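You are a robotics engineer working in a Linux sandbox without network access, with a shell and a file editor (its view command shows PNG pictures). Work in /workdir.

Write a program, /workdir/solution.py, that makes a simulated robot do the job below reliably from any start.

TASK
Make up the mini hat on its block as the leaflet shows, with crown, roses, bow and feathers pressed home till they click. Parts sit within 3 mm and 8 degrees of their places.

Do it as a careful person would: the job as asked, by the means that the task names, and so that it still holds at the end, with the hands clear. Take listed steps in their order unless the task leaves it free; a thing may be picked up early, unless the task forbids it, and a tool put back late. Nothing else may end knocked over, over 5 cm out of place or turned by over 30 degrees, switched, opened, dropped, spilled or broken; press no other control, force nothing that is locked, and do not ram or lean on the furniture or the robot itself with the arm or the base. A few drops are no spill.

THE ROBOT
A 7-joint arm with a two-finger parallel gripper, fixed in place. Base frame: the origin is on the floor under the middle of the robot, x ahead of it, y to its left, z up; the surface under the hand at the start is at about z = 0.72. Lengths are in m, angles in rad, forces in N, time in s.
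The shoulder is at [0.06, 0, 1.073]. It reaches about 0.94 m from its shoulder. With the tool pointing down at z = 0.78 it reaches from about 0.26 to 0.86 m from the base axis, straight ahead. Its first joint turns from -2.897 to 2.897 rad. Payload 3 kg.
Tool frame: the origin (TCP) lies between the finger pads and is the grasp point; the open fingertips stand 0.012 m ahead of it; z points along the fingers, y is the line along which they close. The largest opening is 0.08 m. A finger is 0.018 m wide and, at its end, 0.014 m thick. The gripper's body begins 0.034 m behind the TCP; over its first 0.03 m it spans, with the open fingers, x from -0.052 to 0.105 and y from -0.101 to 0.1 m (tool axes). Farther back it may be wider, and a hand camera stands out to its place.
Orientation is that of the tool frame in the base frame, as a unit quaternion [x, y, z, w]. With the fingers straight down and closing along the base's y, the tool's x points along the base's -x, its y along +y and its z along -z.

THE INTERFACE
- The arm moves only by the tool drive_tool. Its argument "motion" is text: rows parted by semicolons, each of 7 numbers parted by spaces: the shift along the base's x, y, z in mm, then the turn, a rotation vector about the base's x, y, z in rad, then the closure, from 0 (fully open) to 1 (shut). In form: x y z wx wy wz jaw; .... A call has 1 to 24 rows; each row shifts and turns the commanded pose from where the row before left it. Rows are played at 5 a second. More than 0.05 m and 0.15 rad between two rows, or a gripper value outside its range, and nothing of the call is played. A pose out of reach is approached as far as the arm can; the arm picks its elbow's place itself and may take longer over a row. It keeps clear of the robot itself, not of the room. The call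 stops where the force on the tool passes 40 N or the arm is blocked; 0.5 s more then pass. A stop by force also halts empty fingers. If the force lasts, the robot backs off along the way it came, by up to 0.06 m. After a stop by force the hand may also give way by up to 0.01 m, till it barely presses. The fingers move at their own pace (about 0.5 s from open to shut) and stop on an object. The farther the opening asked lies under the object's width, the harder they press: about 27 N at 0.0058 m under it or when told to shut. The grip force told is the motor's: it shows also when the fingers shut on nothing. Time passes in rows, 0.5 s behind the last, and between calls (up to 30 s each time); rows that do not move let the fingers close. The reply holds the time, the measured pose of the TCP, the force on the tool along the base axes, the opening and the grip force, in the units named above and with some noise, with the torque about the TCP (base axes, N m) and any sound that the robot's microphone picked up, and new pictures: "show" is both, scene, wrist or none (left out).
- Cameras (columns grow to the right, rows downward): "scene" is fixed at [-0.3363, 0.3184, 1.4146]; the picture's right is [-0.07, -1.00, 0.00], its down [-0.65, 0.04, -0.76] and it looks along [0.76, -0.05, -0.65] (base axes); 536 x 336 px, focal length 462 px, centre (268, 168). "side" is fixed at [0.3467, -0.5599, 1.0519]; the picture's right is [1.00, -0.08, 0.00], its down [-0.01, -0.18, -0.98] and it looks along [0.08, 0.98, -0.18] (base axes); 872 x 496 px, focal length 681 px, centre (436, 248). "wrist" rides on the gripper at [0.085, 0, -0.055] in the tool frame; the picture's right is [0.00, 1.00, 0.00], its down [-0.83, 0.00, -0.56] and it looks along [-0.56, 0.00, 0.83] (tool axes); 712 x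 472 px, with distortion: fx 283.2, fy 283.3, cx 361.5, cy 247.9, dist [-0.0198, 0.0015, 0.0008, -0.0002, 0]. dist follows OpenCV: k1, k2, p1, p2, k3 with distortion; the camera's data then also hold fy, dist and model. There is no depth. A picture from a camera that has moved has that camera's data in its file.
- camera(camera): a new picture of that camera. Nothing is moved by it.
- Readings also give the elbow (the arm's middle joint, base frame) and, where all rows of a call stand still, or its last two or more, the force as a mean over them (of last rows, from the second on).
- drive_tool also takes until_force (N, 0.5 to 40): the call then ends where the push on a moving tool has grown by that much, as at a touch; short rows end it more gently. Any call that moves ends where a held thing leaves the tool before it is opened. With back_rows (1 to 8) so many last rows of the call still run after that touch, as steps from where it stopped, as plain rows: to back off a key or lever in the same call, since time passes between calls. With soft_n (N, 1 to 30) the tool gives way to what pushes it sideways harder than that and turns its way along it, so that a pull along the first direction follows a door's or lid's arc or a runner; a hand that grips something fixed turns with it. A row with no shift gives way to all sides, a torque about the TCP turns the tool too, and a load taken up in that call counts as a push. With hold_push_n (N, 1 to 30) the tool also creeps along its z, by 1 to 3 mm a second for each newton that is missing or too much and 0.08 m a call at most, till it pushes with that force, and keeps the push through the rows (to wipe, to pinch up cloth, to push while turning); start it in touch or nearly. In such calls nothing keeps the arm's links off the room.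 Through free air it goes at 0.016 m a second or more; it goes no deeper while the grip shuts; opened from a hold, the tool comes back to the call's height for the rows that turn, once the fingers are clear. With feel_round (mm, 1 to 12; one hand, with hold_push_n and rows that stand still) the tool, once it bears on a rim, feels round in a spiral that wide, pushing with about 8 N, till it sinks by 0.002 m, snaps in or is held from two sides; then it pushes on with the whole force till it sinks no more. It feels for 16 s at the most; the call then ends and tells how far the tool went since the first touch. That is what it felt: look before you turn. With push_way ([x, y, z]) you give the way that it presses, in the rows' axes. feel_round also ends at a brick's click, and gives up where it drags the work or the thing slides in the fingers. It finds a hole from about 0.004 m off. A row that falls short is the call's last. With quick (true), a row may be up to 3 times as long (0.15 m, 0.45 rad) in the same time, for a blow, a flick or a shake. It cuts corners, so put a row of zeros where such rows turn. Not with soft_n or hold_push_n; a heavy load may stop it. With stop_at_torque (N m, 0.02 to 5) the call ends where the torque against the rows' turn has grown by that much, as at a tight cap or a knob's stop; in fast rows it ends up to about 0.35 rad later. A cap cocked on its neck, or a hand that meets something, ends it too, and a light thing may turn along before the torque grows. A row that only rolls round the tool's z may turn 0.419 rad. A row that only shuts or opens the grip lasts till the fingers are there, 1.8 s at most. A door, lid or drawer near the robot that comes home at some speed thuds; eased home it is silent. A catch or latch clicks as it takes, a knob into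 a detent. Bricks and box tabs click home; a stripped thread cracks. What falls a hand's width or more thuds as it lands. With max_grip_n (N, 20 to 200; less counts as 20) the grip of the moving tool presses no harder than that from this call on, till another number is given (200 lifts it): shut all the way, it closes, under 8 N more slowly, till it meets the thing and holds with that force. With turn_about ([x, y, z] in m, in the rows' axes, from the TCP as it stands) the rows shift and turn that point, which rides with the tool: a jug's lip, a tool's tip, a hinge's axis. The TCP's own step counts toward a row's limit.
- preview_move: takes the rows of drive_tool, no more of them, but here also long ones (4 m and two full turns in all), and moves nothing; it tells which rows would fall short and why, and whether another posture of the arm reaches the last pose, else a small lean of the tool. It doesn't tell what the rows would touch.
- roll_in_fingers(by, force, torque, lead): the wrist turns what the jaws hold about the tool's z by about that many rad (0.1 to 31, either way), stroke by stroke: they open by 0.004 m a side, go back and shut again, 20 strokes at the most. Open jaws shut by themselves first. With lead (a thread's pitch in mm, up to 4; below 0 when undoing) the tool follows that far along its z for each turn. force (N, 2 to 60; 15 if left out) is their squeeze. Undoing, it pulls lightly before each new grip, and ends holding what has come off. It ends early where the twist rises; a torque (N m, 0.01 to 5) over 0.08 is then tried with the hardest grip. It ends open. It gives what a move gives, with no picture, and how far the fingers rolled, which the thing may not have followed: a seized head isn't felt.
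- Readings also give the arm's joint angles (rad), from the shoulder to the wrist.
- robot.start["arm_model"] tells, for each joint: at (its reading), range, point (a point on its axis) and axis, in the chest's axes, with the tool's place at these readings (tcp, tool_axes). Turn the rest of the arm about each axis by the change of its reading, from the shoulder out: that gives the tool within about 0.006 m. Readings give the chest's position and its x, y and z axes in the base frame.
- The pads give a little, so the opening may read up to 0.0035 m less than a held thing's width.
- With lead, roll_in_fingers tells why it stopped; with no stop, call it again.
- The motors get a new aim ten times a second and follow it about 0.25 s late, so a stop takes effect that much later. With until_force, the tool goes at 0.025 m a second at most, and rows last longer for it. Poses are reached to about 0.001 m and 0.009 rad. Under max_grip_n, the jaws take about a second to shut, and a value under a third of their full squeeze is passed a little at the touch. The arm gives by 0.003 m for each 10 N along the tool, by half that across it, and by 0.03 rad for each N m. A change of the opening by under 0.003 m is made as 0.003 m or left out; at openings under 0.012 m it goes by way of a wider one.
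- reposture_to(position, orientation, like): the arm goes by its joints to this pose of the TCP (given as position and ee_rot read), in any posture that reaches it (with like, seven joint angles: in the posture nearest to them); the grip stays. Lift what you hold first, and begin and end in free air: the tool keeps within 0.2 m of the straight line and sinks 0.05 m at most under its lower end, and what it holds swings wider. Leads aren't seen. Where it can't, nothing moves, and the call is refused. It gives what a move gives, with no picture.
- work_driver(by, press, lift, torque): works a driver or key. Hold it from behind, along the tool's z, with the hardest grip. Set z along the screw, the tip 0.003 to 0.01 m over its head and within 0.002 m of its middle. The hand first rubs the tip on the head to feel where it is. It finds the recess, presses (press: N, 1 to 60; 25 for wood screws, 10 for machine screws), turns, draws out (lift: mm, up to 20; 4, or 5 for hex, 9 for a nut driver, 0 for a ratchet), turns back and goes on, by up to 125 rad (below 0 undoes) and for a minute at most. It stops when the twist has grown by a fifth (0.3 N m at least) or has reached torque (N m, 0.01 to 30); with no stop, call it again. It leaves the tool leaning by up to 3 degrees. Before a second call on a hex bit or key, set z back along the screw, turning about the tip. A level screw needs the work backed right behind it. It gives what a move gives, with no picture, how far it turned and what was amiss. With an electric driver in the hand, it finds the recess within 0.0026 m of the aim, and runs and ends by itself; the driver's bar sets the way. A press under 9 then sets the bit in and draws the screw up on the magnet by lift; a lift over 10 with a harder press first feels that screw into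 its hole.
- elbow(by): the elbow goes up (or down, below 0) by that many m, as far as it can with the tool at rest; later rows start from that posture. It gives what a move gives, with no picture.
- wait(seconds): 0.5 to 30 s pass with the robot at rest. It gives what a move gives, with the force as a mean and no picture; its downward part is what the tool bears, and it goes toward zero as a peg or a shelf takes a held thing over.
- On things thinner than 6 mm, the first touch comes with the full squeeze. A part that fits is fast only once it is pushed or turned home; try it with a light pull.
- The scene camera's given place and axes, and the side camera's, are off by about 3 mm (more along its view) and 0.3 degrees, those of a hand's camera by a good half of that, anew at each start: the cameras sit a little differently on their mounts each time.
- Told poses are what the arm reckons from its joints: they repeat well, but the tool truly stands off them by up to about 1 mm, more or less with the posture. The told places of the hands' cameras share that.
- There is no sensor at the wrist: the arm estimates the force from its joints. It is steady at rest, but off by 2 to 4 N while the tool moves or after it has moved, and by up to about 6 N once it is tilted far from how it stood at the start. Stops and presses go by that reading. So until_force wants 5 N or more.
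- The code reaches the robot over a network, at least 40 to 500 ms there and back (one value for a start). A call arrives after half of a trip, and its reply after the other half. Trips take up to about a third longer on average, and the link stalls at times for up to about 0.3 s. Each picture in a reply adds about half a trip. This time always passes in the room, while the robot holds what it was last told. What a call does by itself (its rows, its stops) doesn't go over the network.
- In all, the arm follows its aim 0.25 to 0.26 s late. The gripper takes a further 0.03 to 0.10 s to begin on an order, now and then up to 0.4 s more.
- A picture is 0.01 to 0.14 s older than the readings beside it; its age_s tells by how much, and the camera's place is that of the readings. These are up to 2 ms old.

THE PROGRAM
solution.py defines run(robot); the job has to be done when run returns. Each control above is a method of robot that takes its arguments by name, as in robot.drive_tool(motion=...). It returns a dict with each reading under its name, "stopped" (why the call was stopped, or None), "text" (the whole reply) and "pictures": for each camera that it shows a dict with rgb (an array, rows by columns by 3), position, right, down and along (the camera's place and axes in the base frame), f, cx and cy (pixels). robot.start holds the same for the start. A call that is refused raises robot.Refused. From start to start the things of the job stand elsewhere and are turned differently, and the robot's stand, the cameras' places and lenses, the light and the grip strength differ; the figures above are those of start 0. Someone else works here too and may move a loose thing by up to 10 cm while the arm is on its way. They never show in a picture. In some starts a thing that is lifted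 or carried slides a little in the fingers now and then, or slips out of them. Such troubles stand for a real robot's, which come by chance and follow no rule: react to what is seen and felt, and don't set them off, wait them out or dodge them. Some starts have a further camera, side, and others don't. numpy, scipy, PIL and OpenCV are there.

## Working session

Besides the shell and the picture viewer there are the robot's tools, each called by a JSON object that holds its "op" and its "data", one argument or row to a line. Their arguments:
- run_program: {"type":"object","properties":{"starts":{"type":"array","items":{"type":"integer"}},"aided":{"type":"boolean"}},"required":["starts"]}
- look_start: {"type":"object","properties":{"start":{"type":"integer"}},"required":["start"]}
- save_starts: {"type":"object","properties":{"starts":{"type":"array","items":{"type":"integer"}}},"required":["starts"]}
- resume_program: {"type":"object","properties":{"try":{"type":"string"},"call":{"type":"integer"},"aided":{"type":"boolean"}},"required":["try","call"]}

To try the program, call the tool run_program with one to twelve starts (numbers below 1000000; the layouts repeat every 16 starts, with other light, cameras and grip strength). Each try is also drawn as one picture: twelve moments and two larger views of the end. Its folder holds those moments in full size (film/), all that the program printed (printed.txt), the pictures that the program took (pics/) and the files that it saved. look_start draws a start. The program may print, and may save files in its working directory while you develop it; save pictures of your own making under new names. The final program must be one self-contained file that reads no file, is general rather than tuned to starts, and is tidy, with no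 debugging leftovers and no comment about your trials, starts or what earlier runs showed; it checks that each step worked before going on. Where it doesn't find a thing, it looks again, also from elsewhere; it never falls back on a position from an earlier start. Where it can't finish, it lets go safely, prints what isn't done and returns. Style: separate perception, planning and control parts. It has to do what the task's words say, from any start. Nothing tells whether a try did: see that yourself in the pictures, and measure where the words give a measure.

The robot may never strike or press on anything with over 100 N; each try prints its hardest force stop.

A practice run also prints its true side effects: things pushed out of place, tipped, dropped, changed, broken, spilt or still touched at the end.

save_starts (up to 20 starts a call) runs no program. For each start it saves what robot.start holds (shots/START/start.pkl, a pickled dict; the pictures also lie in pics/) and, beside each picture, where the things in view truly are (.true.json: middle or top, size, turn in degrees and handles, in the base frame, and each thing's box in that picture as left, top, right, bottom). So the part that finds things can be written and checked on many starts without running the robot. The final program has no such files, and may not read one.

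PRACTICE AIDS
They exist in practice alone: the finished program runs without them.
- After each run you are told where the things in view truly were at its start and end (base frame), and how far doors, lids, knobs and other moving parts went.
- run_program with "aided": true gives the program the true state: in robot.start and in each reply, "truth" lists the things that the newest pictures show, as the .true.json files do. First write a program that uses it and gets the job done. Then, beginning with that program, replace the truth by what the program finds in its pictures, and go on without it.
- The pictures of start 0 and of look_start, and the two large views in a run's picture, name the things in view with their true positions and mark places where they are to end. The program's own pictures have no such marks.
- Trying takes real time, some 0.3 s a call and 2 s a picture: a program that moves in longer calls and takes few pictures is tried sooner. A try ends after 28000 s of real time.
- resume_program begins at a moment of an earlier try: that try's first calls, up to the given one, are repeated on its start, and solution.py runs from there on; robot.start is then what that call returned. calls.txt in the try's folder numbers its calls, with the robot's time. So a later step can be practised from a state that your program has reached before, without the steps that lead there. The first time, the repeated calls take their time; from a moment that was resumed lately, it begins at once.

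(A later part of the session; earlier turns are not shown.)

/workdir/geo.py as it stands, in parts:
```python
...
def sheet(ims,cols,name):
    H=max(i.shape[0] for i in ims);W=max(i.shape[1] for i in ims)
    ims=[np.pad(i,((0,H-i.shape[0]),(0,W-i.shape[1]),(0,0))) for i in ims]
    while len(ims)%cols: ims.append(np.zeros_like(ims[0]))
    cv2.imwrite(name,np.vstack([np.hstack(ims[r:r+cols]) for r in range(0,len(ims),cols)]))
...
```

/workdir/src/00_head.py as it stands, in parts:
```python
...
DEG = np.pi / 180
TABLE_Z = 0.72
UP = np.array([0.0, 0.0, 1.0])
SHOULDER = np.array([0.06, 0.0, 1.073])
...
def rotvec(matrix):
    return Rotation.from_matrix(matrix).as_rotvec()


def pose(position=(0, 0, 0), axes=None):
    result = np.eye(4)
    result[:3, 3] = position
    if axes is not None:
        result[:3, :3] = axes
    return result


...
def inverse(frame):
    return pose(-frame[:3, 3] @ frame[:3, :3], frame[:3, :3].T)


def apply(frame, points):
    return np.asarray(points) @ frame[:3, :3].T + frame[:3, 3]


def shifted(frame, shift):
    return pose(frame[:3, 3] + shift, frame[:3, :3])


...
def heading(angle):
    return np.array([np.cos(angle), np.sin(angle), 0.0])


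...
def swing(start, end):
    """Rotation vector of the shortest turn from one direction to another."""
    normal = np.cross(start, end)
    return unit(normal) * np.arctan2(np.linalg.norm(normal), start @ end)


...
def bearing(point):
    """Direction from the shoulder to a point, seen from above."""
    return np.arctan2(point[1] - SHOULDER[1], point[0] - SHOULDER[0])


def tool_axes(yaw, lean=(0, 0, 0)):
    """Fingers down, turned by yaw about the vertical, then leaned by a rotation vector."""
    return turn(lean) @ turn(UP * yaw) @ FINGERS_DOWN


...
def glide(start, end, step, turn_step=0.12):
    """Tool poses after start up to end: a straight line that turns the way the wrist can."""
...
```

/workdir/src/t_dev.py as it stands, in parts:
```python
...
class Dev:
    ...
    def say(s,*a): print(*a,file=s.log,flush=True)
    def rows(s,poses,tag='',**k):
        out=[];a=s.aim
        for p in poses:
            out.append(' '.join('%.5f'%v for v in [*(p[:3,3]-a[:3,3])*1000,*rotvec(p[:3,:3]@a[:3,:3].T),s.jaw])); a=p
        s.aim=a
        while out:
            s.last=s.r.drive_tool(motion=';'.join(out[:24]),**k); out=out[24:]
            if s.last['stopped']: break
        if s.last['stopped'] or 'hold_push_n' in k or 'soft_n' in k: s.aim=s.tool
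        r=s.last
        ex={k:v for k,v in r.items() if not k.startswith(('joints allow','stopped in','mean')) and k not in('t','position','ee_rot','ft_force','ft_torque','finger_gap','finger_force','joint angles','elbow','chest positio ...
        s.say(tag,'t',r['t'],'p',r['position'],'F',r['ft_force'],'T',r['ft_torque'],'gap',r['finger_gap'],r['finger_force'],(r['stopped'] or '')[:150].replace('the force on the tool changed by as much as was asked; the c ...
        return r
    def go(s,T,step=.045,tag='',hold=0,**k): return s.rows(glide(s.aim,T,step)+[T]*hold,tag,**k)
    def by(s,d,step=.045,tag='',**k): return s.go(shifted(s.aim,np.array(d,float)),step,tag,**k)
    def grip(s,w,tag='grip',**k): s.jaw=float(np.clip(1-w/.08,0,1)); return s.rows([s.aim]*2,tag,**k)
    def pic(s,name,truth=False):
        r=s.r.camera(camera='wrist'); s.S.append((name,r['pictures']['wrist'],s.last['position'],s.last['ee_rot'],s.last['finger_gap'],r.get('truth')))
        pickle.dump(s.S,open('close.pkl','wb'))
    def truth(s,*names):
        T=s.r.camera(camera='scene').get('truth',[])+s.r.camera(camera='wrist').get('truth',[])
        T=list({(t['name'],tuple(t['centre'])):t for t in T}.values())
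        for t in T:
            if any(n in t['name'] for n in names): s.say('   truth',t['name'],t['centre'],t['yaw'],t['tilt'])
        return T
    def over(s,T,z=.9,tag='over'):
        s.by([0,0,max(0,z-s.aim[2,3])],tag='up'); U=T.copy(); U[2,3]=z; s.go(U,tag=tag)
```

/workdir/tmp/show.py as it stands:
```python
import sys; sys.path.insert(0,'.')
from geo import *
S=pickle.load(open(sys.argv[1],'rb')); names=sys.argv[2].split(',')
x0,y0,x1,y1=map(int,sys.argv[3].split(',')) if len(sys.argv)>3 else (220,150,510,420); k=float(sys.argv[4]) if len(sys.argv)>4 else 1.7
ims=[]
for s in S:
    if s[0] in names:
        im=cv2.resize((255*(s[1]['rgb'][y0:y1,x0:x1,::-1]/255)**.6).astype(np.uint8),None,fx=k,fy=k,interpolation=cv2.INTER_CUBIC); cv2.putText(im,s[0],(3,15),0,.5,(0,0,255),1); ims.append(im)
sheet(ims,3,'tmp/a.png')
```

```bash
cd /workdir && python3 tmp/lay.py | cut -c1-250 | sed 's/\[0.06.*\] {/{/' ; cat > src/t_reach.py <<'EOF'
def run(robot):
    d=Dev(robot)
    def prev(P):
        a=d.aim; out=[]
        for T in P:
            for p in glide(a,T,.3,.7):
                out.append(' '.join('%.5f'%v for v in [*(p[:3,3]-a[:3,3])*1000,*rotvec(p[:3,:3]@a[:3,:3].T),0])); a=p
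        return robot.preview_move(motion=';'.join(out))
    import re
    seen=set()
    for name,th,dy,z in (('pick',45,180,.7365),('insert',37,0,.81)):
        for r in (.32,.38,.44,.5,.56,.62,.68):
            line=[]
            for ph in (0,30,60,90,120,150,180,-150,-120,-90,-60,-30):
                zz=-UP*np.cos(th*DEG)+heading(ph*DEG)*np.sin(th*DEG); T=pose([.06+r,0,z],tool_axes((ph+dy)*DEG,swing(-UP,zz)))
                t=prev([shifted(T,UP*.15),T]); tx=t['text']
                key=re.sub(r'[-0-9.]+','',tx)
                if key not in seen and len(seen)<8: seen.add(key); d.say({k:v for k,v in t.items() if k!='text'})
                m=re.search(r'joint (\d)',tx)
                line.append('%4d:%s'%(ph,'ok' if 'short' not in tx else ('j'+m.group(1) if m else 'xx')))
            d.say(name,r,' '.join(line))
EOF
cat src/00_head.py src/t_dev.py src/t_reach.py > solution.py
```

```text
0 {'block': 0.38, 'brim': 0.41, 'band': 0.6, 'hatpin': 0.63, 'crown': 0.57, 'feather': 0.67, 'rose': 0.48, 'bow': 0.56}
1 {'block': 0.56, 'brim': 0.54, 'band': 0.77, 'hatpin': 0.41, 'crown': 0.4, 'feather': 0.68, 'rose': 0.49, 'bow': 0.56}
2 [ 0.06  -0.     1.073] [1.0, 0.0002, 0.0] {'block': 0.53, 'brim': 0.62, 'band': 0.5, 'hatpin': 0.36, 'crown': 0.41, 'feather': 0.61, 'rose': 0.43, 'bow': 0.49}
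3 {'block': 0.48, 'brim': 0.49, 'band': 0.4, 'hatpin': 0.61, 'crown': 0.52, 'feather': 0.63, 'rose': 0.44, 'bow': 0.52}
4 {'block': 0.54, 'brim': 0.56, 'band': 0.72, 'hatpin': 0.53, 'crown': 0.39, 'feather': 0.63, 'rose': 0.44, 'bow': 0.51}
5 {'block': 0.47, 'brim': 0.43, 'band': 0.6, 'hatpin': 0.45, 'crown': 0.63, 'feather': 0.74, 'rose': 0.58, 'bow': 0.66}
6 {'block': 0.4, 'brim': 0.54, 'band': 0.64, 'hatpin': 0.61, 'crown': 0.58, 'feather': 0.66, 'rose': 0.47, 'bow': 0.55}
7 {'block': 0.51, 'brim': 0.58, 'band': 0.81, 'hatpin': 0.45, 'crown': 0.69, 'feather': 0.67, 'rose': 0.5, 'bow': 0.58}
8 [ 0.06  -0.     1.073] [1.0, 0.0, 0.0] {'block': 0.48, 'brim': 0.45, 'band': 0.75, 'hatpin': 0.42, 'crown': 0.6, 'feather': 0.69, 'rose': 0.5, 'bow': 0.57}
9 [ 0.06  -0.     1.073] [1.0, 0.0, 0.0] {'block': 0.65, 'brim': 0.64, 'band': 0.53, 'hatpin': 0.84, 'crown': 0.58, 'feather': 0.77, 'rose': 0.59, 'bow': 0.67}
10 {'block': 0.4, 'brim': 0.53, 'band': 0.66, 'hatpin': 0.63, 'crown': 0.55, 'feather': 0.57, 'rose': 0.39, 'bow': 0.45}
11 [ 0.06  -0.     1.073] [1.0, 0.0, 0.0] {'block': 0.5, 'brim': 0.55, 'band': 0.7, 'hatpin': 0.75, 'crown': 0.72, 'feather': 0.68, 'rose': 0.5, 'bow': 0.58}
12 [ 0.06  -0.     1.073] [1.0, 0.0, 0.0] {'block': 0.62, 'brim': 0.87, 'band': 0.74, 'hatpin': 0.66, 'crown': 0.69, 'feather': 0.52, 'rose': 0.43, 'bow': 0.42}
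13 {'block': 0.58, 'brim': 0.57, 'band': 0.7, 'hatpin': 0.78, 'crown': 0.71, 'feather': 0.74, 'rose': 0.55, 'bow': 0.63}
14 {'block': 0.64, 'brim': 0.55, 'band': 0.7, 'hatpin': 0.77, 'crown': 0.78, 'feather': 0.76, 'rose': 0.56, 'bow': 0.65}
15 [ 0.06  -0.     1.073] [1.0, 0.0002, 0.0] {'block': 0.48, 'brim': 0.5, 'band': 0.72, 'hatpin': 0.65, 'crown': 0.65, 'feather': 0.6, 'rose': 0.42, 'bow': 0.48}
```

{"op": "run_program", "data": {
  "starts": [6],
  "aided": true
}}

```text
start 6: the program ran to its end; ended at 29 s after 168 calls; force stops 0; side effects: none; picture: runs/013_start6/film.png
truly, at the start (base frame, m): hat block middle [0.457, -0.017, 0.749], turned 89.0 degrees; straw hat brim middle [0.483, 0.339, 0.729], turned 60.0 degrees; hat band middle [0.658, 0.221, 0.726], turned -73.0 degrees; pearl hatpin middle [0.673, 0.005, 0.725], turned 5.0 degrees; straw hat crown middle [0.629, 0.115, 0.743], turned -92.0 degrees; hat feather middle [0.672, -0.139, 0.799], turned -78.0 degrees; hat rose middle [0.507, -0.228, 0.769], turned -78.0 degrees; hat rose middle [0.554, -0.157, 0.769], turned -78.0 degrees; hat rose middle [0.495, -0.169, 0.769], turned -78.0 degrees; hat bow middle [0.566, -0.215, 0.768], turned -78.0 degrees; hat feather middle [0.685, -0.198, 0.799], turned -78.0 degrees; mini hat leaflet middle [0.843, 0.04, 0.853], turned -91.0 degrees; trimmings block middle [0.589, -0.18, 0.742], turned -78.0 degrees
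truly, at the end (base frame, m): hat block middle [0.457, -0.017, 0.749], turned 89.0 degrees; straw hat brim middle [0.483, 0.339, 0.729], turned 60.0 degrees; hat band middle [0.658, 0.221, 0.726], turned -73.0 degrees; pearl hatpin middle [0.673, 0.005, 0.725], turned 5.0 degrees; straw hat crown middle [0.629, 0.115, 0.743], turned -92.0 degrees; hat feather middle [0.672, -0.139, 0.799], turned -78.0 degrees; hat rose middle [0.507, -0.228, 0.769], turned -78.0 degrees; hat rose middle [0.554, -0.157, 0.769], turned -78.0 degrees; hat rose middle [0.495, -0.169, 0.769], turned -78.0 degrees; hat bow middle [0.566, -0.215, 0.768], turned -78.0 degrees; hat feather middle [0.685, -0.198, 0.799], turned -78.0 degrees; mini hat leaflet middle [0.843, 0.04, 0.853], turned -91.0 degrees; trimmings block middle [0.589, -0.18, 0.742], turned -78.0 degrees
```

```bash
cd /workdir && cat runs/013_start6/log.txt | cut -c1-420
```

```text
{'stopped': None, 'would fall short': "row 5, 6 (row 5: the arm would meet the robot's body; short by 0.004 m and 0.07 rad; no clear posture reaches the last pose from here; it does with the tool turned by [0.192, 0.0, 0.192] rad about the base axes)", 'truth': [{'name': 'hat block', 'centre': [0.457, -0.017, 0.749], 'size': [0.124, 0.124, 0.058], 'yaw': 89.0, 'tilt': 0, 'foot_top_z': [0.72, 0.778]}, {'name': 'straw 
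{'stopped': None, 'would fall short': 'row 5, 6, 7 (row 5: joint 4, 7 at its end (1 is at the shoulder); short by 0.019 m and 0.332 rad; another posture of the arm reaches the last pose)', 'truth': [{'name': 'hat block', 'centre': [0.457, -0.017, 0.749], 'size': [0.124, 0.124, 0.058], 'yaw': 89.0, 'tilt': 0, 'foot_top_z': [0.72, 0.778]}, {'name': 'straw hat brim', 'centre': [0.483, 0.339, 0.729], 'size': [0.16, 0.16,
{'stopped': None, 'every row is in reach': '', 'truth': [{'name': 'hat block', 'centre': [0.457, -0.017, 0.749], 'size': [0.124, 0.124, 0.058], 'yaw': 89.0, 'tilt': 0, 'foot_top_z': [0.72, 0.778]}, {'name': 'straw hat brim', 'centre': [0.483, 0.339, 0.729], 'size': [0.16, 0.16, 0.018], 'yaw': 60.0, 'tilt': 0, 'foot_top_z': [0.72, 0.738]}, {'name': 'hat band', 'centre': [0.658, 0.221, 0.726], 'size': [0.058, 0.058, 0.
pick 0.32    0:xx   30:j4   60:ok   90:ok  120:ok  150:ok  180:ok -150:ok -120:ok  -90:ok  -60:ok  -30:ok
{'stopped': None, 'would fall short': 'row 6 (row 6: joint 5 at its end (1 is at the shoulder); short by 0.058 m and 0.0 rad; no clear posture reaches the last pose from here; it does with the tool turned by [0.192, 0.0, 0.192] rad about the base axes)', 'truth': [{'name': 'hat block', 'centre': [0.457, -0.017, 0.749], 'size': [0.124, 0.124, 0.058], 'yaw': 89.0, 'tilt': 0, 'foot_top_z': [0.72, 0.778]}, {'name': 'stra
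pick 0.38    0:j5   30:ok   60:ok   90:ok  120:ok  150:ok  180:ok -150:ok -120:ok  -90:ok  -60:ok  -30:ok
pick 0.44    0:j5   30:ok   60:ok   90:ok  120:ok  150:ok  180:ok -150:ok -120:ok  -90:ok  -60:ok  -30:ok
pick 0.5    0:ok   30:ok   60:ok   90:ok  120:ok  150:ok  180:ok -150:ok -120:ok  -90:ok  -60:ok  -30:ok
pick 0.56    0:ok   30:ok   60:ok   90:ok  120:ok  150:ok  180:ok -150:ok -120:ok  -90:ok  -60:ok  -30:ok
pick 0.62    0:ok   30:ok   60:ok   90:ok  120:ok  150:ok  180:ok -150:ok -120:ok  -90:ok  -60:ok  -30:ok
{'stopped': None, 'would fall short': 'row 2, 3 (row 2: the arm is stretched; short by 0.017 m and 0.07 rad; no clear posture reaches the last pose from here; it does with the tool turned by [0.035, -0.454, -0.262] rad about the base axes)', 'truth': [{'name': 'hat block', 'centre': [0.457, -0.017, 0.749], 'size': [0.124, 0.124, 0.058], 'yaw': 89.0, 'tilt': 0, 'foot_top_z': [0.72, 0.778]}, {'name': 'straw hat brim', 
pick 0.68    0:ok   30:ok   60:ok   90:ok  120:ok  150:xx  180:xx -150:xx -120:ok  -90:ok  -60:ok  -30:ok
{'stopped': None, 'would fall short': 'row 1, 2 (row 1: joint 4 at its end (1 is at the shoulder); short by 0.035 m and 0.122 rad; another posture of the arm reaches the last pose)', 'truth': [{'name': 'hat block', 'centre': [0.457, -0.017, 0.749], 'size': [0.124, 0.124, 0.058], 'yaw': 89.0, 'tilt': 0, 'foot_top_z': [0.72, 0.778]}, {'name': 'straw hat brim', 'centre': [0.483, 0.339, 0.729], 'size': [0.16, 0.16, 0.018
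{'stopped': None, 'would fall short': "row 3 (row 3: the arm would meet the robot's body; short by 0.111 m and 0.0 rad; another posture of the arm reaches the last pose)", 'truth': [{'name': 'hat block', 'centre': [0.457, -0.017, 0.749], 'size': [0.124, 0.124, 0.058], 'yaw': 89.0, 'tilt': 0, 'foot_top_z': [0.72, 0.778]}, {'name': 'straw hat brim', 'centre': [0.483, 0.339, 0.729], 'size': [0.16, 0.16, 0.018], 'yaw': 6
insert 0.32    0:j4   30:j4   60:ok   90:ok  120:ok  150:ok  180:ok -150:ok -120:ok  -90:ok  -60:xx  -30:j4
insert 0.38    0:ok   30:ok   60:ok   90:ok  120:ok  150:ok  180:ok -150:ok -120:ok  -90:ok  -60:ok  -30:ok
insert 0.44    0:ok   30:ok   60:ok   90:ok  120:ok  150:ok  180:ok -150:ok -120:ok  -90:ok  -60:ok  -30:ok
insert 0.5    0:ok   30:ok   60:ok   90:ok  120:ok  150:ok  180:ok -150:ok -120:ok  -90:ok  -60:ok  -30:ok
insert 0.56    0:ok   30:ok   60:ok   90:ok  120:ok  150:ok  180:ok -150:ok -120:ok  -90:ok  -60:ok  -30:ok
insert 0.62    0:ok   30:ok   60:ok   90:ok  120:ok  150:ok  180:ok -150:ok -120:ok  -90:ok  -60:ok  -30:ok
{'stopped': None, 'would fall short': 'row 6 (row 6: the arm is stretched; short by 0.003 m and 0.052 rad; another posture of the arm reaches the last pose)', 'truth': [{'name': 'hat block', 'centre': [0.457, -0.017, 0.749], 'size': [0.124, 0.124, 0.058], 'yaw': 89.0, 'tilt': 0, 'foot_top_z': [0.72, 0.778]}, {'name': 'straw hat brim', 'centre': [0.483, 0.339, 0.729], 'size': [0.16, 0.16, 0.018], 'yaw': 60.0, 'tilt': 
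insert 0.68    0:ok   30:ok   60:ok   90:ok  120:ok  150:ok  180:xx -150:xx -120:ok  -90:ok  -60:ok  -30:ok
```

```bash
cd /workdir && tail -22 runs/011_start6/calls.txt | cut -c1-100; python3 - <<'EOF'
s=open('src/t_dev.py').read()
s=s.replace("r['finger_force'],(r","r['finger_force'],'q',r['joint angles'],(r")
open('src/t_dev.py','w').write(s)
EOF
cat > src/t_phys4.py <<'EOF'
def run(robot):
    d=Dev(robot)
    T=pose([.58,.2,.735],tool_axes(60*DEG)); d.over(T,.92); d.go(shifted(T,UP*.02),.02,hold=1); d.go(T,.004,'lay',hold=1,until_force=6); d.grip(.024); d.by([0,0,.05],.02); d.pic('pin_laid'); d.truth('pin')
    B=np.array([.4573,-.0178,.72])
    head=np.array([.5797,.2005,.7275]); a=heading(89*DEG); th=45*DEG
    z=-UP*np.cos(th)+a*np.sin(th); R=tool_axes(-91*DEG,swing(-UP,z))
    hp=np.array([-.004,0,.007])
    T=pose(head-R@hp,R); d.over(T,.9); d.go(shifted(T,UP*.04),.02,hold=1); d.pic('pin_pre'); d.go(shifted(T,UP*.008),.01,hold=1); d.say('target',T[:3,3])
    d.go(shifted(T,-UP*.004),.001,'touch',until_force=6); d.by([0,0,.0012],tag='back',hold=1); d.pic('pin_at'); d.grip(0); d.pic('pin_shut'); hp=apply(inverse(d.tool),head); d.say(hp); d.by([0,0,.06],.01); d.pic('pin_held'); d.truth('pin')
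    out=heading(-35*DEG); ti=82*DEG-th
    z=-UP*np.cos(ti)+out*np.sin(ti); R=tool_axes(-35*DEG,swing(-UP,z))
    h=B+UP*(.078+.045+.012)
    T=pose(h-R@hp,R); d.over(T,.95); d.pic('pin_high'); d.go(T,.02,'hover',hold=1); d.pic('pin_hover'); d.truth('pin','crown')
EOF
cat src/00_head.py src/t_dev.py src/t_phys4.py > solution.py
```

```text
268 281.4 s drive_tool
269 283.1 s drive_tool
270 285.3 s drive_tool
271 285.5 s camera
272 287.9 s drive_tool
273 289.2 s drive_tool
274 290.9 s drive_tool
275 291.0 s camera
276 291.3 s camera
277 291.6 s camera
278 292.7 s drive_tool
279 295.4 s drive_tool
280 298.1 s drive_tool
281 300.1 s drive_tool
282 301.4 s drive_tool
283 302.6 s drive_tool
284 302.9 s camera
285 303.2 s camera
286 303.4 s camera
287 305.2 s drive_tool
288 305.4 s camera
289 305.6 s camera
```

{"op": "resume_program", "data": {
  "try": "runs/011_start6",
  "call": 277,
  "aided": true
}}

```text
start 6: the program ran to its end; ended at 333 s after 30 calls; force stops 0; side effects: ht pin is still touched; picture: runs/014_start6/film.png
truly, at the start (base frame, m): hat block middle [0.457, -0.017, 0.749], turned 89.0 degrees; straw hat brim middle [0.483, 0.339, 0.729], turned 60.0 degrees; hat band middle [0.658, 0.221, 0.726], turned -73.0 degrees; pearl hatpin middle [0.673, 0.005, 0.725], turned 5.0 degrees; straw hat crown middle [0.629, 0.115, 0.743], turned -92.0 degrees; hat feather middle [0.672, -0.139, 0.799], turned -78.0 degrees; hat rose middle [0.507, -0.228, 0.769], turned -78.0 degrees; hat rose middle [0.554, -0.157, 0.769], turned -78.0 degrees; hat rose middle [0.495, -0.169, 0.769], turned -78.0 degrees; hat bow middle [0.566, -0.215, 0.768], turned -78.0 degrees; hat feather middle [0.685, -0.198, 0.799], turned -78.0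 degrees; mini hat leaflet middle [0.843, 0.04, 0.853], turned -91.0 degrees; trimmings block middle [0.589, -0.18, 0.742], turned -78.0 degrees
truly, at the end (base frame, m): hat block middle [0.457, -0.017, 0.749], turned 89.0 degrees; straw hat brim middle [0.457, -0.018, 0.757], turned -90.0 degrees; hat band middle [0.457, -0.018, 0.759], turned -96.0 degrees; pearl hatpin middle [0.457, -0.015, 0.836], turned 124.0 degrees; straw hat crown middle [0.457, -0.018, 0.775], turned -93.0 degrees; hat feather middle [0.487, 0.017, 0.798], turned -90.0 degrees; hat rose middle [0.444, 0.032, 0.767], turned 75.0 degrees; hat rose middle [0.41, 0.004, 0.767], turned -55.0 degrees; hat rose middle [0.41, -0.04, 0.767], turned -4.0 degrees; hat bow middle [0.443, -0.068, 0.766], turned -90.0 degrees; hat feather middle [0.487, -0.068, 0.798], turned -90.0 degrees; trimmings block middle [0.589, -0.179, 0.742], turned -78.0 degrees; mini hat leaflet middle [0.843, 0.04, 0.853], turned -91.0 degrees
```

```bash
cd /workdir && cat runs/014_start6/log.txt | grep -v '^up' | sed "s/, 'stops so far.*//; s/{'stops so far.*//" | cut -c1-300;  tail -1 runs/014_start6/calls.txt; python3 tmp/show.py runs/014_start6/close.pkl pin_pre,pin_at,pin_shut,pin_held,pin_high,pin_hover 220,90,510,420
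```

```text
over t 294.6 p [0.5796, 0.1999, 0.9206] F [-1.4, -1.9, -1.6] T [0.26, -0.16, 0.11] gap 0.015 29.2 q [0.368, 0.234, 0.0, 2.187, 0.0, 0.721, -0.679]  
 t 297.3 p [0.5795, 0.1998, 0.7555] F [-1.6, 0.0, -0.7] T [-0.18, -0.16, 0.17] gap 0.015 29.2 q [0.389, 0.602, -0.019, 2.15, 0.03, 0.391, -0.702]  
lay t 299.3 p [0.5794, 0.2, 0.7352] F [-1.9, -1.0, -0.6] T [0.0, -0.19, 0.24] gap 0.015 28.8 q [0.386, 0.654, -0.016, 2.131, 0.03, 0.358, -0.7]  
grip t 300.6 p [0.5794, 0.2, 0.7353] F [-2.0, -1.0, -0.6] T [0.01, -0.2, 0.24] gap 0.0239 0.1 q [0.386, 0.654, -0.016, 2.131, 0.03, 0.358, -0.7]  
 t 301.9 p [0.5795, 0.2, 0.7861] F [-1.5, -1.0, -2.3] T [-0.02, -0.12, 0.05] gap 0.0239 0.1 q [0.386, 0.525, -0.016, 2.173, 0.021, 0.443, -0.695]  
   truth pearl hatpin [0.578, 0.219, 0.725] 0.0 82
over t 309.3 p [0.5796, 0.1978, 0.901] F [-0.5, 0.9, 0.9] T [-0.17, 0.1, -0.13] gap 0.0239 0.0 q [0.255, 0.291, -0.056, 2.227, 1.192, 0.859, 0.862]  
 t 311.6 p [0.5797, 0.1978, 0.7763] F [-1.8, 0.1, 0.0] T [-0.11, -0.02, -0.15] gap 0.0239 0.1 q [0.22, 0.593, -0.003, 2.122, 1.367, 0.784, 0.613]  
 t 313.5 p [0.5796, 0.1976, 0.7446] F [-0.3, 0.8, 1.2] T [-0.13, 0.0, -0.01] gap 0.0239 0.0 q [0.209, 0.675, 0.009, 2.079, 1.401, 0.77, 0.559]  
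target [0.57966298 0.198379   0.73527817]
touch t 317.1 p [0.5798, 0.1969, 0.7351] F [-1.2, -0.9, 1.0] T [-0.17, 0.0, -0.02] gap 0.0239 0.0 q [0.206, 0.7, 0.012, 2.066, 1.412, 0.766, 0.543] stopped in row 13: UF 
back t 318.2 p [0.5799, 0.1969, 0.7361] F [-0.6, -0.5, -0.2] T [-0.14, -0.09, -0.06] gap 0.0239 0.0 q [0.206, 0.698, 0.01, 2.066, 1.41, 0.766, 0.545]  
grip t 319.7 p [0.5799, 0.1969, 0.7361] F [-0.6, -0.5, -0.1] T [-0.14, -0.1, -0.06] gap 0.0131 29.0 q [0.206, 0.698, 0.01, 2.066, 1.41, 0.766, 0.545]  
[-0.00355089 -0.0002269   0.00861973]
 t 322.1 p [0.5796, 0.198, 0.7966] F [-2.3, 0.2, -1.6] T [0.05, -0.25, -0.28] gap 0.0131 28.8 q [0.216, 0.541, -0.002, 2.145, 1.337, 0.789, 0.651]  
   truth pearl hatpin [0.581, 0.22, 0.787] 9.0 84
over t 329.8 p [0.4511, -0.0129, 0.9507] F [0.7, 1.8, -2.2] T [-0.2, 0.12, 0.19] gap 0.0131 28.7 q [2.129, 0.918, -1.623, 2.871, 1.452, 0.319, -0.183]  
hover t 331.9 p [0.4508, -0.0127, 0.8593] F [0.4, 0.6, -1.1] T [-0.12, 0.13, 0.42] gap 0.0131 29.3 q [1.843, 1.012, -1.218, 2.733, 2.046, 0.314, -0.546]  
   truth pearl hatpin [0.457, -0.015, 0.836] 124.0 5
   truth straw hat crown [0.457, -0.018, 0.775] -93.0 0
307 332.6 s camera
```

View /workdir/tmp/a.png

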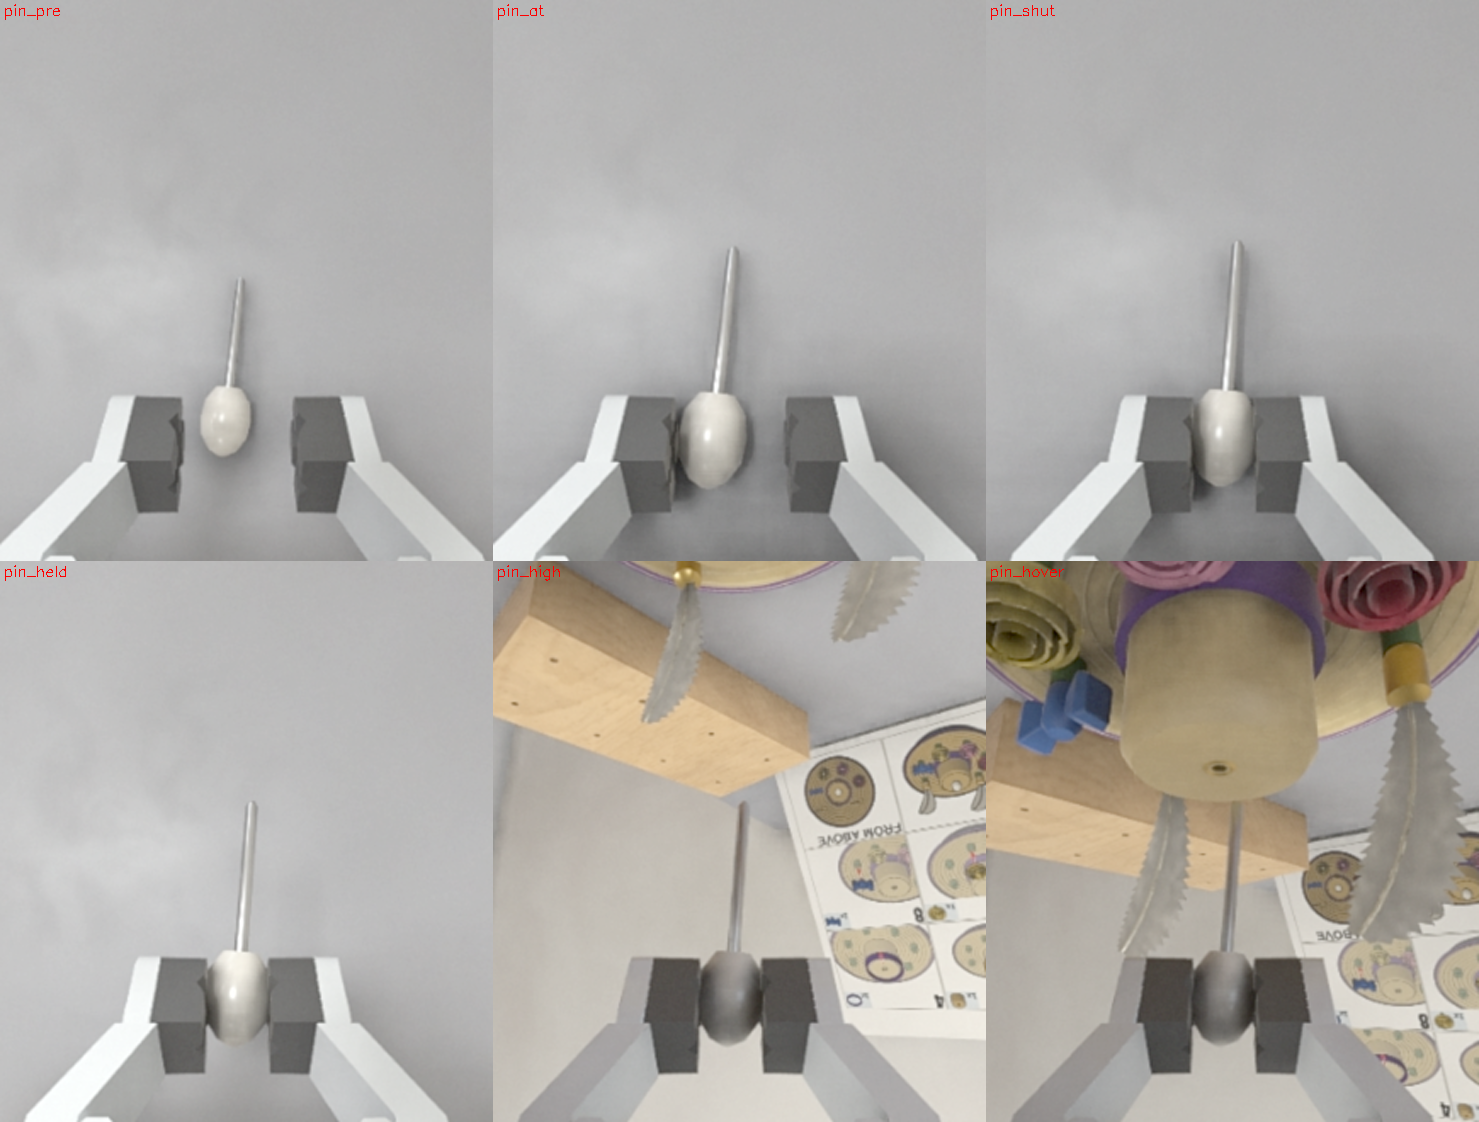

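```bash
cd /workdir && cat > tmp/a.py <<'EOF'
import sys; sys.path.insert(0,'.')
from geo import *
ims=[]
for s in (9,12,14):
    S,_=pickle.load(open(f'runs/007_start{s}/survey.pkl','rb'))
    for p in S[0:8:2]: ims.append(cv2.resize(p['rgb'][...,::-1],None,fx=.6,fy=.6,interpolation=cv2.INTER_AREA))
    print([np.round(p['position'],2).tolist() for p in S])
sheet(ims,4,'tmp/a.png')
import os
for s in range(16):
    sys.path.insert(0,'tmp'); from lay import truth
    st=pickle.load(open(f'shots/{s}/start.pkl','rb')); sc=st['pictures']['scene']
    aim=sc['position']+sc['along']*(.72-sc['position'][2])/sc['along'][2]
    pol=lambda p:(int(np.degrees(np.arctan2(p[1],p[0]-.06))),round(float(np.hypot(p[0]-.06,p[1])),2))
    T=truth(s); P=np.array([pol(t['centre']) for t in T if 'hat' in t['name'] and 'leaf' not in t['name']])
    print(s,'aim',pol(aim),'tcp',pol(st['position']),st['position'][2],'bear',P[:,0].min(),P[:,0].max(),'r',P[:,1].min(),P[:,1].max(),'side' in st['pictures'])
EOF
python3 tmp/a.py
```

```text
[[0.27, 0.35, 1.1], [0.19, 0.39, 1.1], [0.11, 0.41, 1.1], [0.02, 0.41, 1.1], [-0.06, 0.39, 1.1], [-0.14, 0.36, 1.1], [-0.14, 0.36, 1.1], [-0.14, 0.36, 1.1]]
[[0.47, -0.03, 1.1], [0.46, 0.05, 1.1], [0.44, 0.13, 1.1], [0.41, 0.21, 1.1], [0.36, 0.28, 1.1], [0.29, 0.33, 1.1], [0.22, 0.38, 1.1], [0.14, 0.4, 1.1]]
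[[0.47, 0.04, 1.1], [0.45, 0.13, 1.1], [0.41, 0.2, 1.1], [0.36, 0.27, 1.1], [0.3, 0.33, 1.1], [0.23, 0.37, 1.1], [0.15, 0.4, 1.1], [0.06, 0.41, 1.1]]
0 aim (32, 0.49) tcp (13, 0.43) 1.0321 bear 11.0 70.0 r 0.38 0.67 True
1 aim (62, 0.77) tcp (45, 0.44) 1.0329 bear 23.0 74.0 r 0.4 0.77 True
2 aim (53, 0.46) tcp (18, 0.43) 0.9969 bear 38.0 91.0 r 0.36 0.62 True
3 aim (31, 0.49) tcp (27, 0.51) 0.9814 bear 9.0 78.0 r 0.4 0.63 True
4 aim (65, 0.54) tcp (98, 0.39) 0.9757 bear 21.0 80.0 r 0.39 0.72 True
5 aim (61, 0.53) tcp (23, 0.37) 0.98 bear 48.0 102.0 r 0.43 0.74 True
6 aim (10, 0.49) tcp (10, 0.48) 0.9781 bear -27.0 38.0 r 0.4 0.66 True
7 aim (64, 0.58) tcp (61, 0.36) 1.037 bear 15.0 74.0 r 0.45 0.81 True
8 aim (61, 0.57) tcp (9, 0.39) 1.0465 bear 12.0 71.0 r 0.42 0.75 True
9 aim (95, 0.65) tcp (119, 0.59) 0.9776 bear 58.0 104.0 r 0.53 0.84 True
10 aim (42, 0.51) tcp (25, 0.49) 1.0468 bear 38.0 88.0 r 0.39 0.66 True
11 aim (56, 0.64) tcp (82, 0.49) 1.0232 bear 12.0 72.0 r 0.5 0.75 True
12 aim (31, 0.54) tcp (29, 0.43) 0.9985 bear 16.0 62.0 r 0.38 0.87 True
13 aim (51, 0.62) tcp (76, 0.42) 1.0478 bear 10.0 67.0 r 0.55 0.78 True
14 aim (41, 0.57) tcp (56, 0.52) 1.0637 bear 9.0 57.0 r 0.55 0.78 True
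15 aim (42, 0.55) tcp (-1, 0.44) 1.0279 bear 23.0 77.0 r 0.42 0.72 True
```

View /workdir/tmp/a.png

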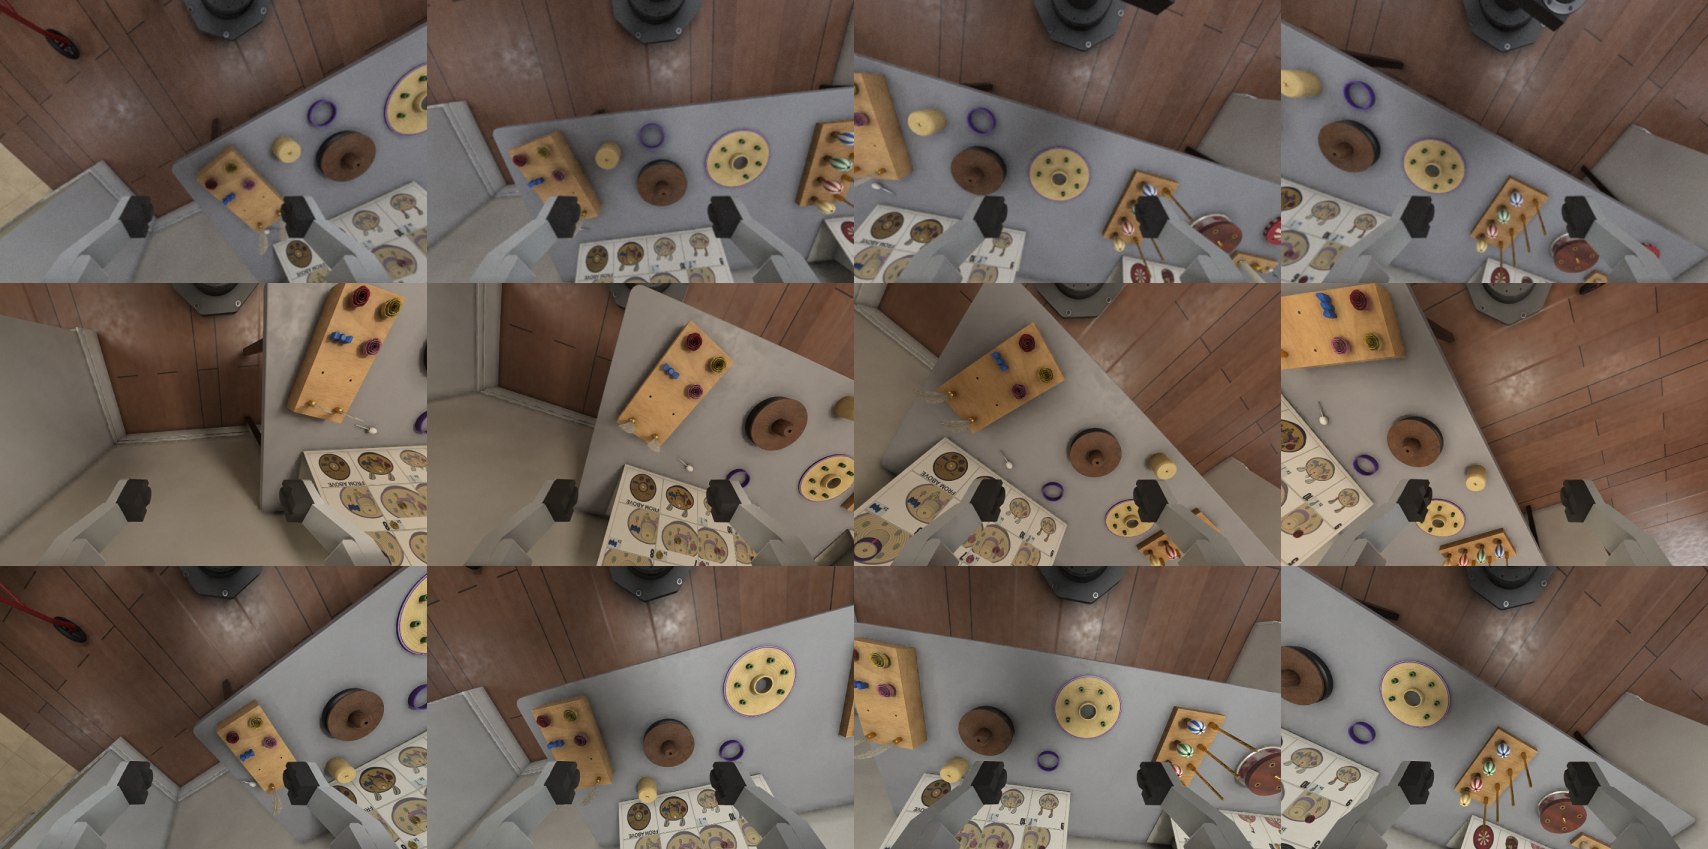

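```bash
cd /workdir && cat > src/t_survey.py <<'EOF'
def run(robot):
    d=Dev(robot)
    def prev(T):
        a=d.aim; out=[]
        for p in glide(a,T,.3,.7):
            out.append(' '.join('%.5f'%v for v in [*(p[:3,3]-a[:3,3])*1000,*rotvec(p[:3,:3]@a[:3,:3].T),0])); a=p
        return 'would fall short' not in robot.preview_move(motion=';'.join(out))
    sc=robot.start['pictures']['scene']
    aim=sc['position']+sc['along']*(TABLE_Z-sc['position'][2])/sc['along'][2]
    b=bearing(aim); S=[]
    d.by([0,0,max(0,1.06-d.aim[2,3])])
    A=b+np.linspace(-32,32,6)*DEG
    if bearing(d.aim[:3,3])>b: A=A[::-1]
    for rad,lean,angs in ((.45,0,A),(.52,28,A[::-1])):
        for a in angs:
            p=SHOULDER+heading(a)*rad; p[2]=1.06
            T=pose(p,tool_axes(a,-heading(a+np.pi/2)*lean*DEG))
            if not prev(T): d.say('skip',a,lean); continue
            d.go(T,hold=1)
            S.append(robot.camera(camera='wrist')['pictures']['wrist'])
    pickle.dump((S,robot.start['pictures']['wrist']),open('survey.pkl','wb'))
EOF
cat src/00_head.py src/t_dev.py src/t_survey.py > solution.py
```

```text
(no output)
```

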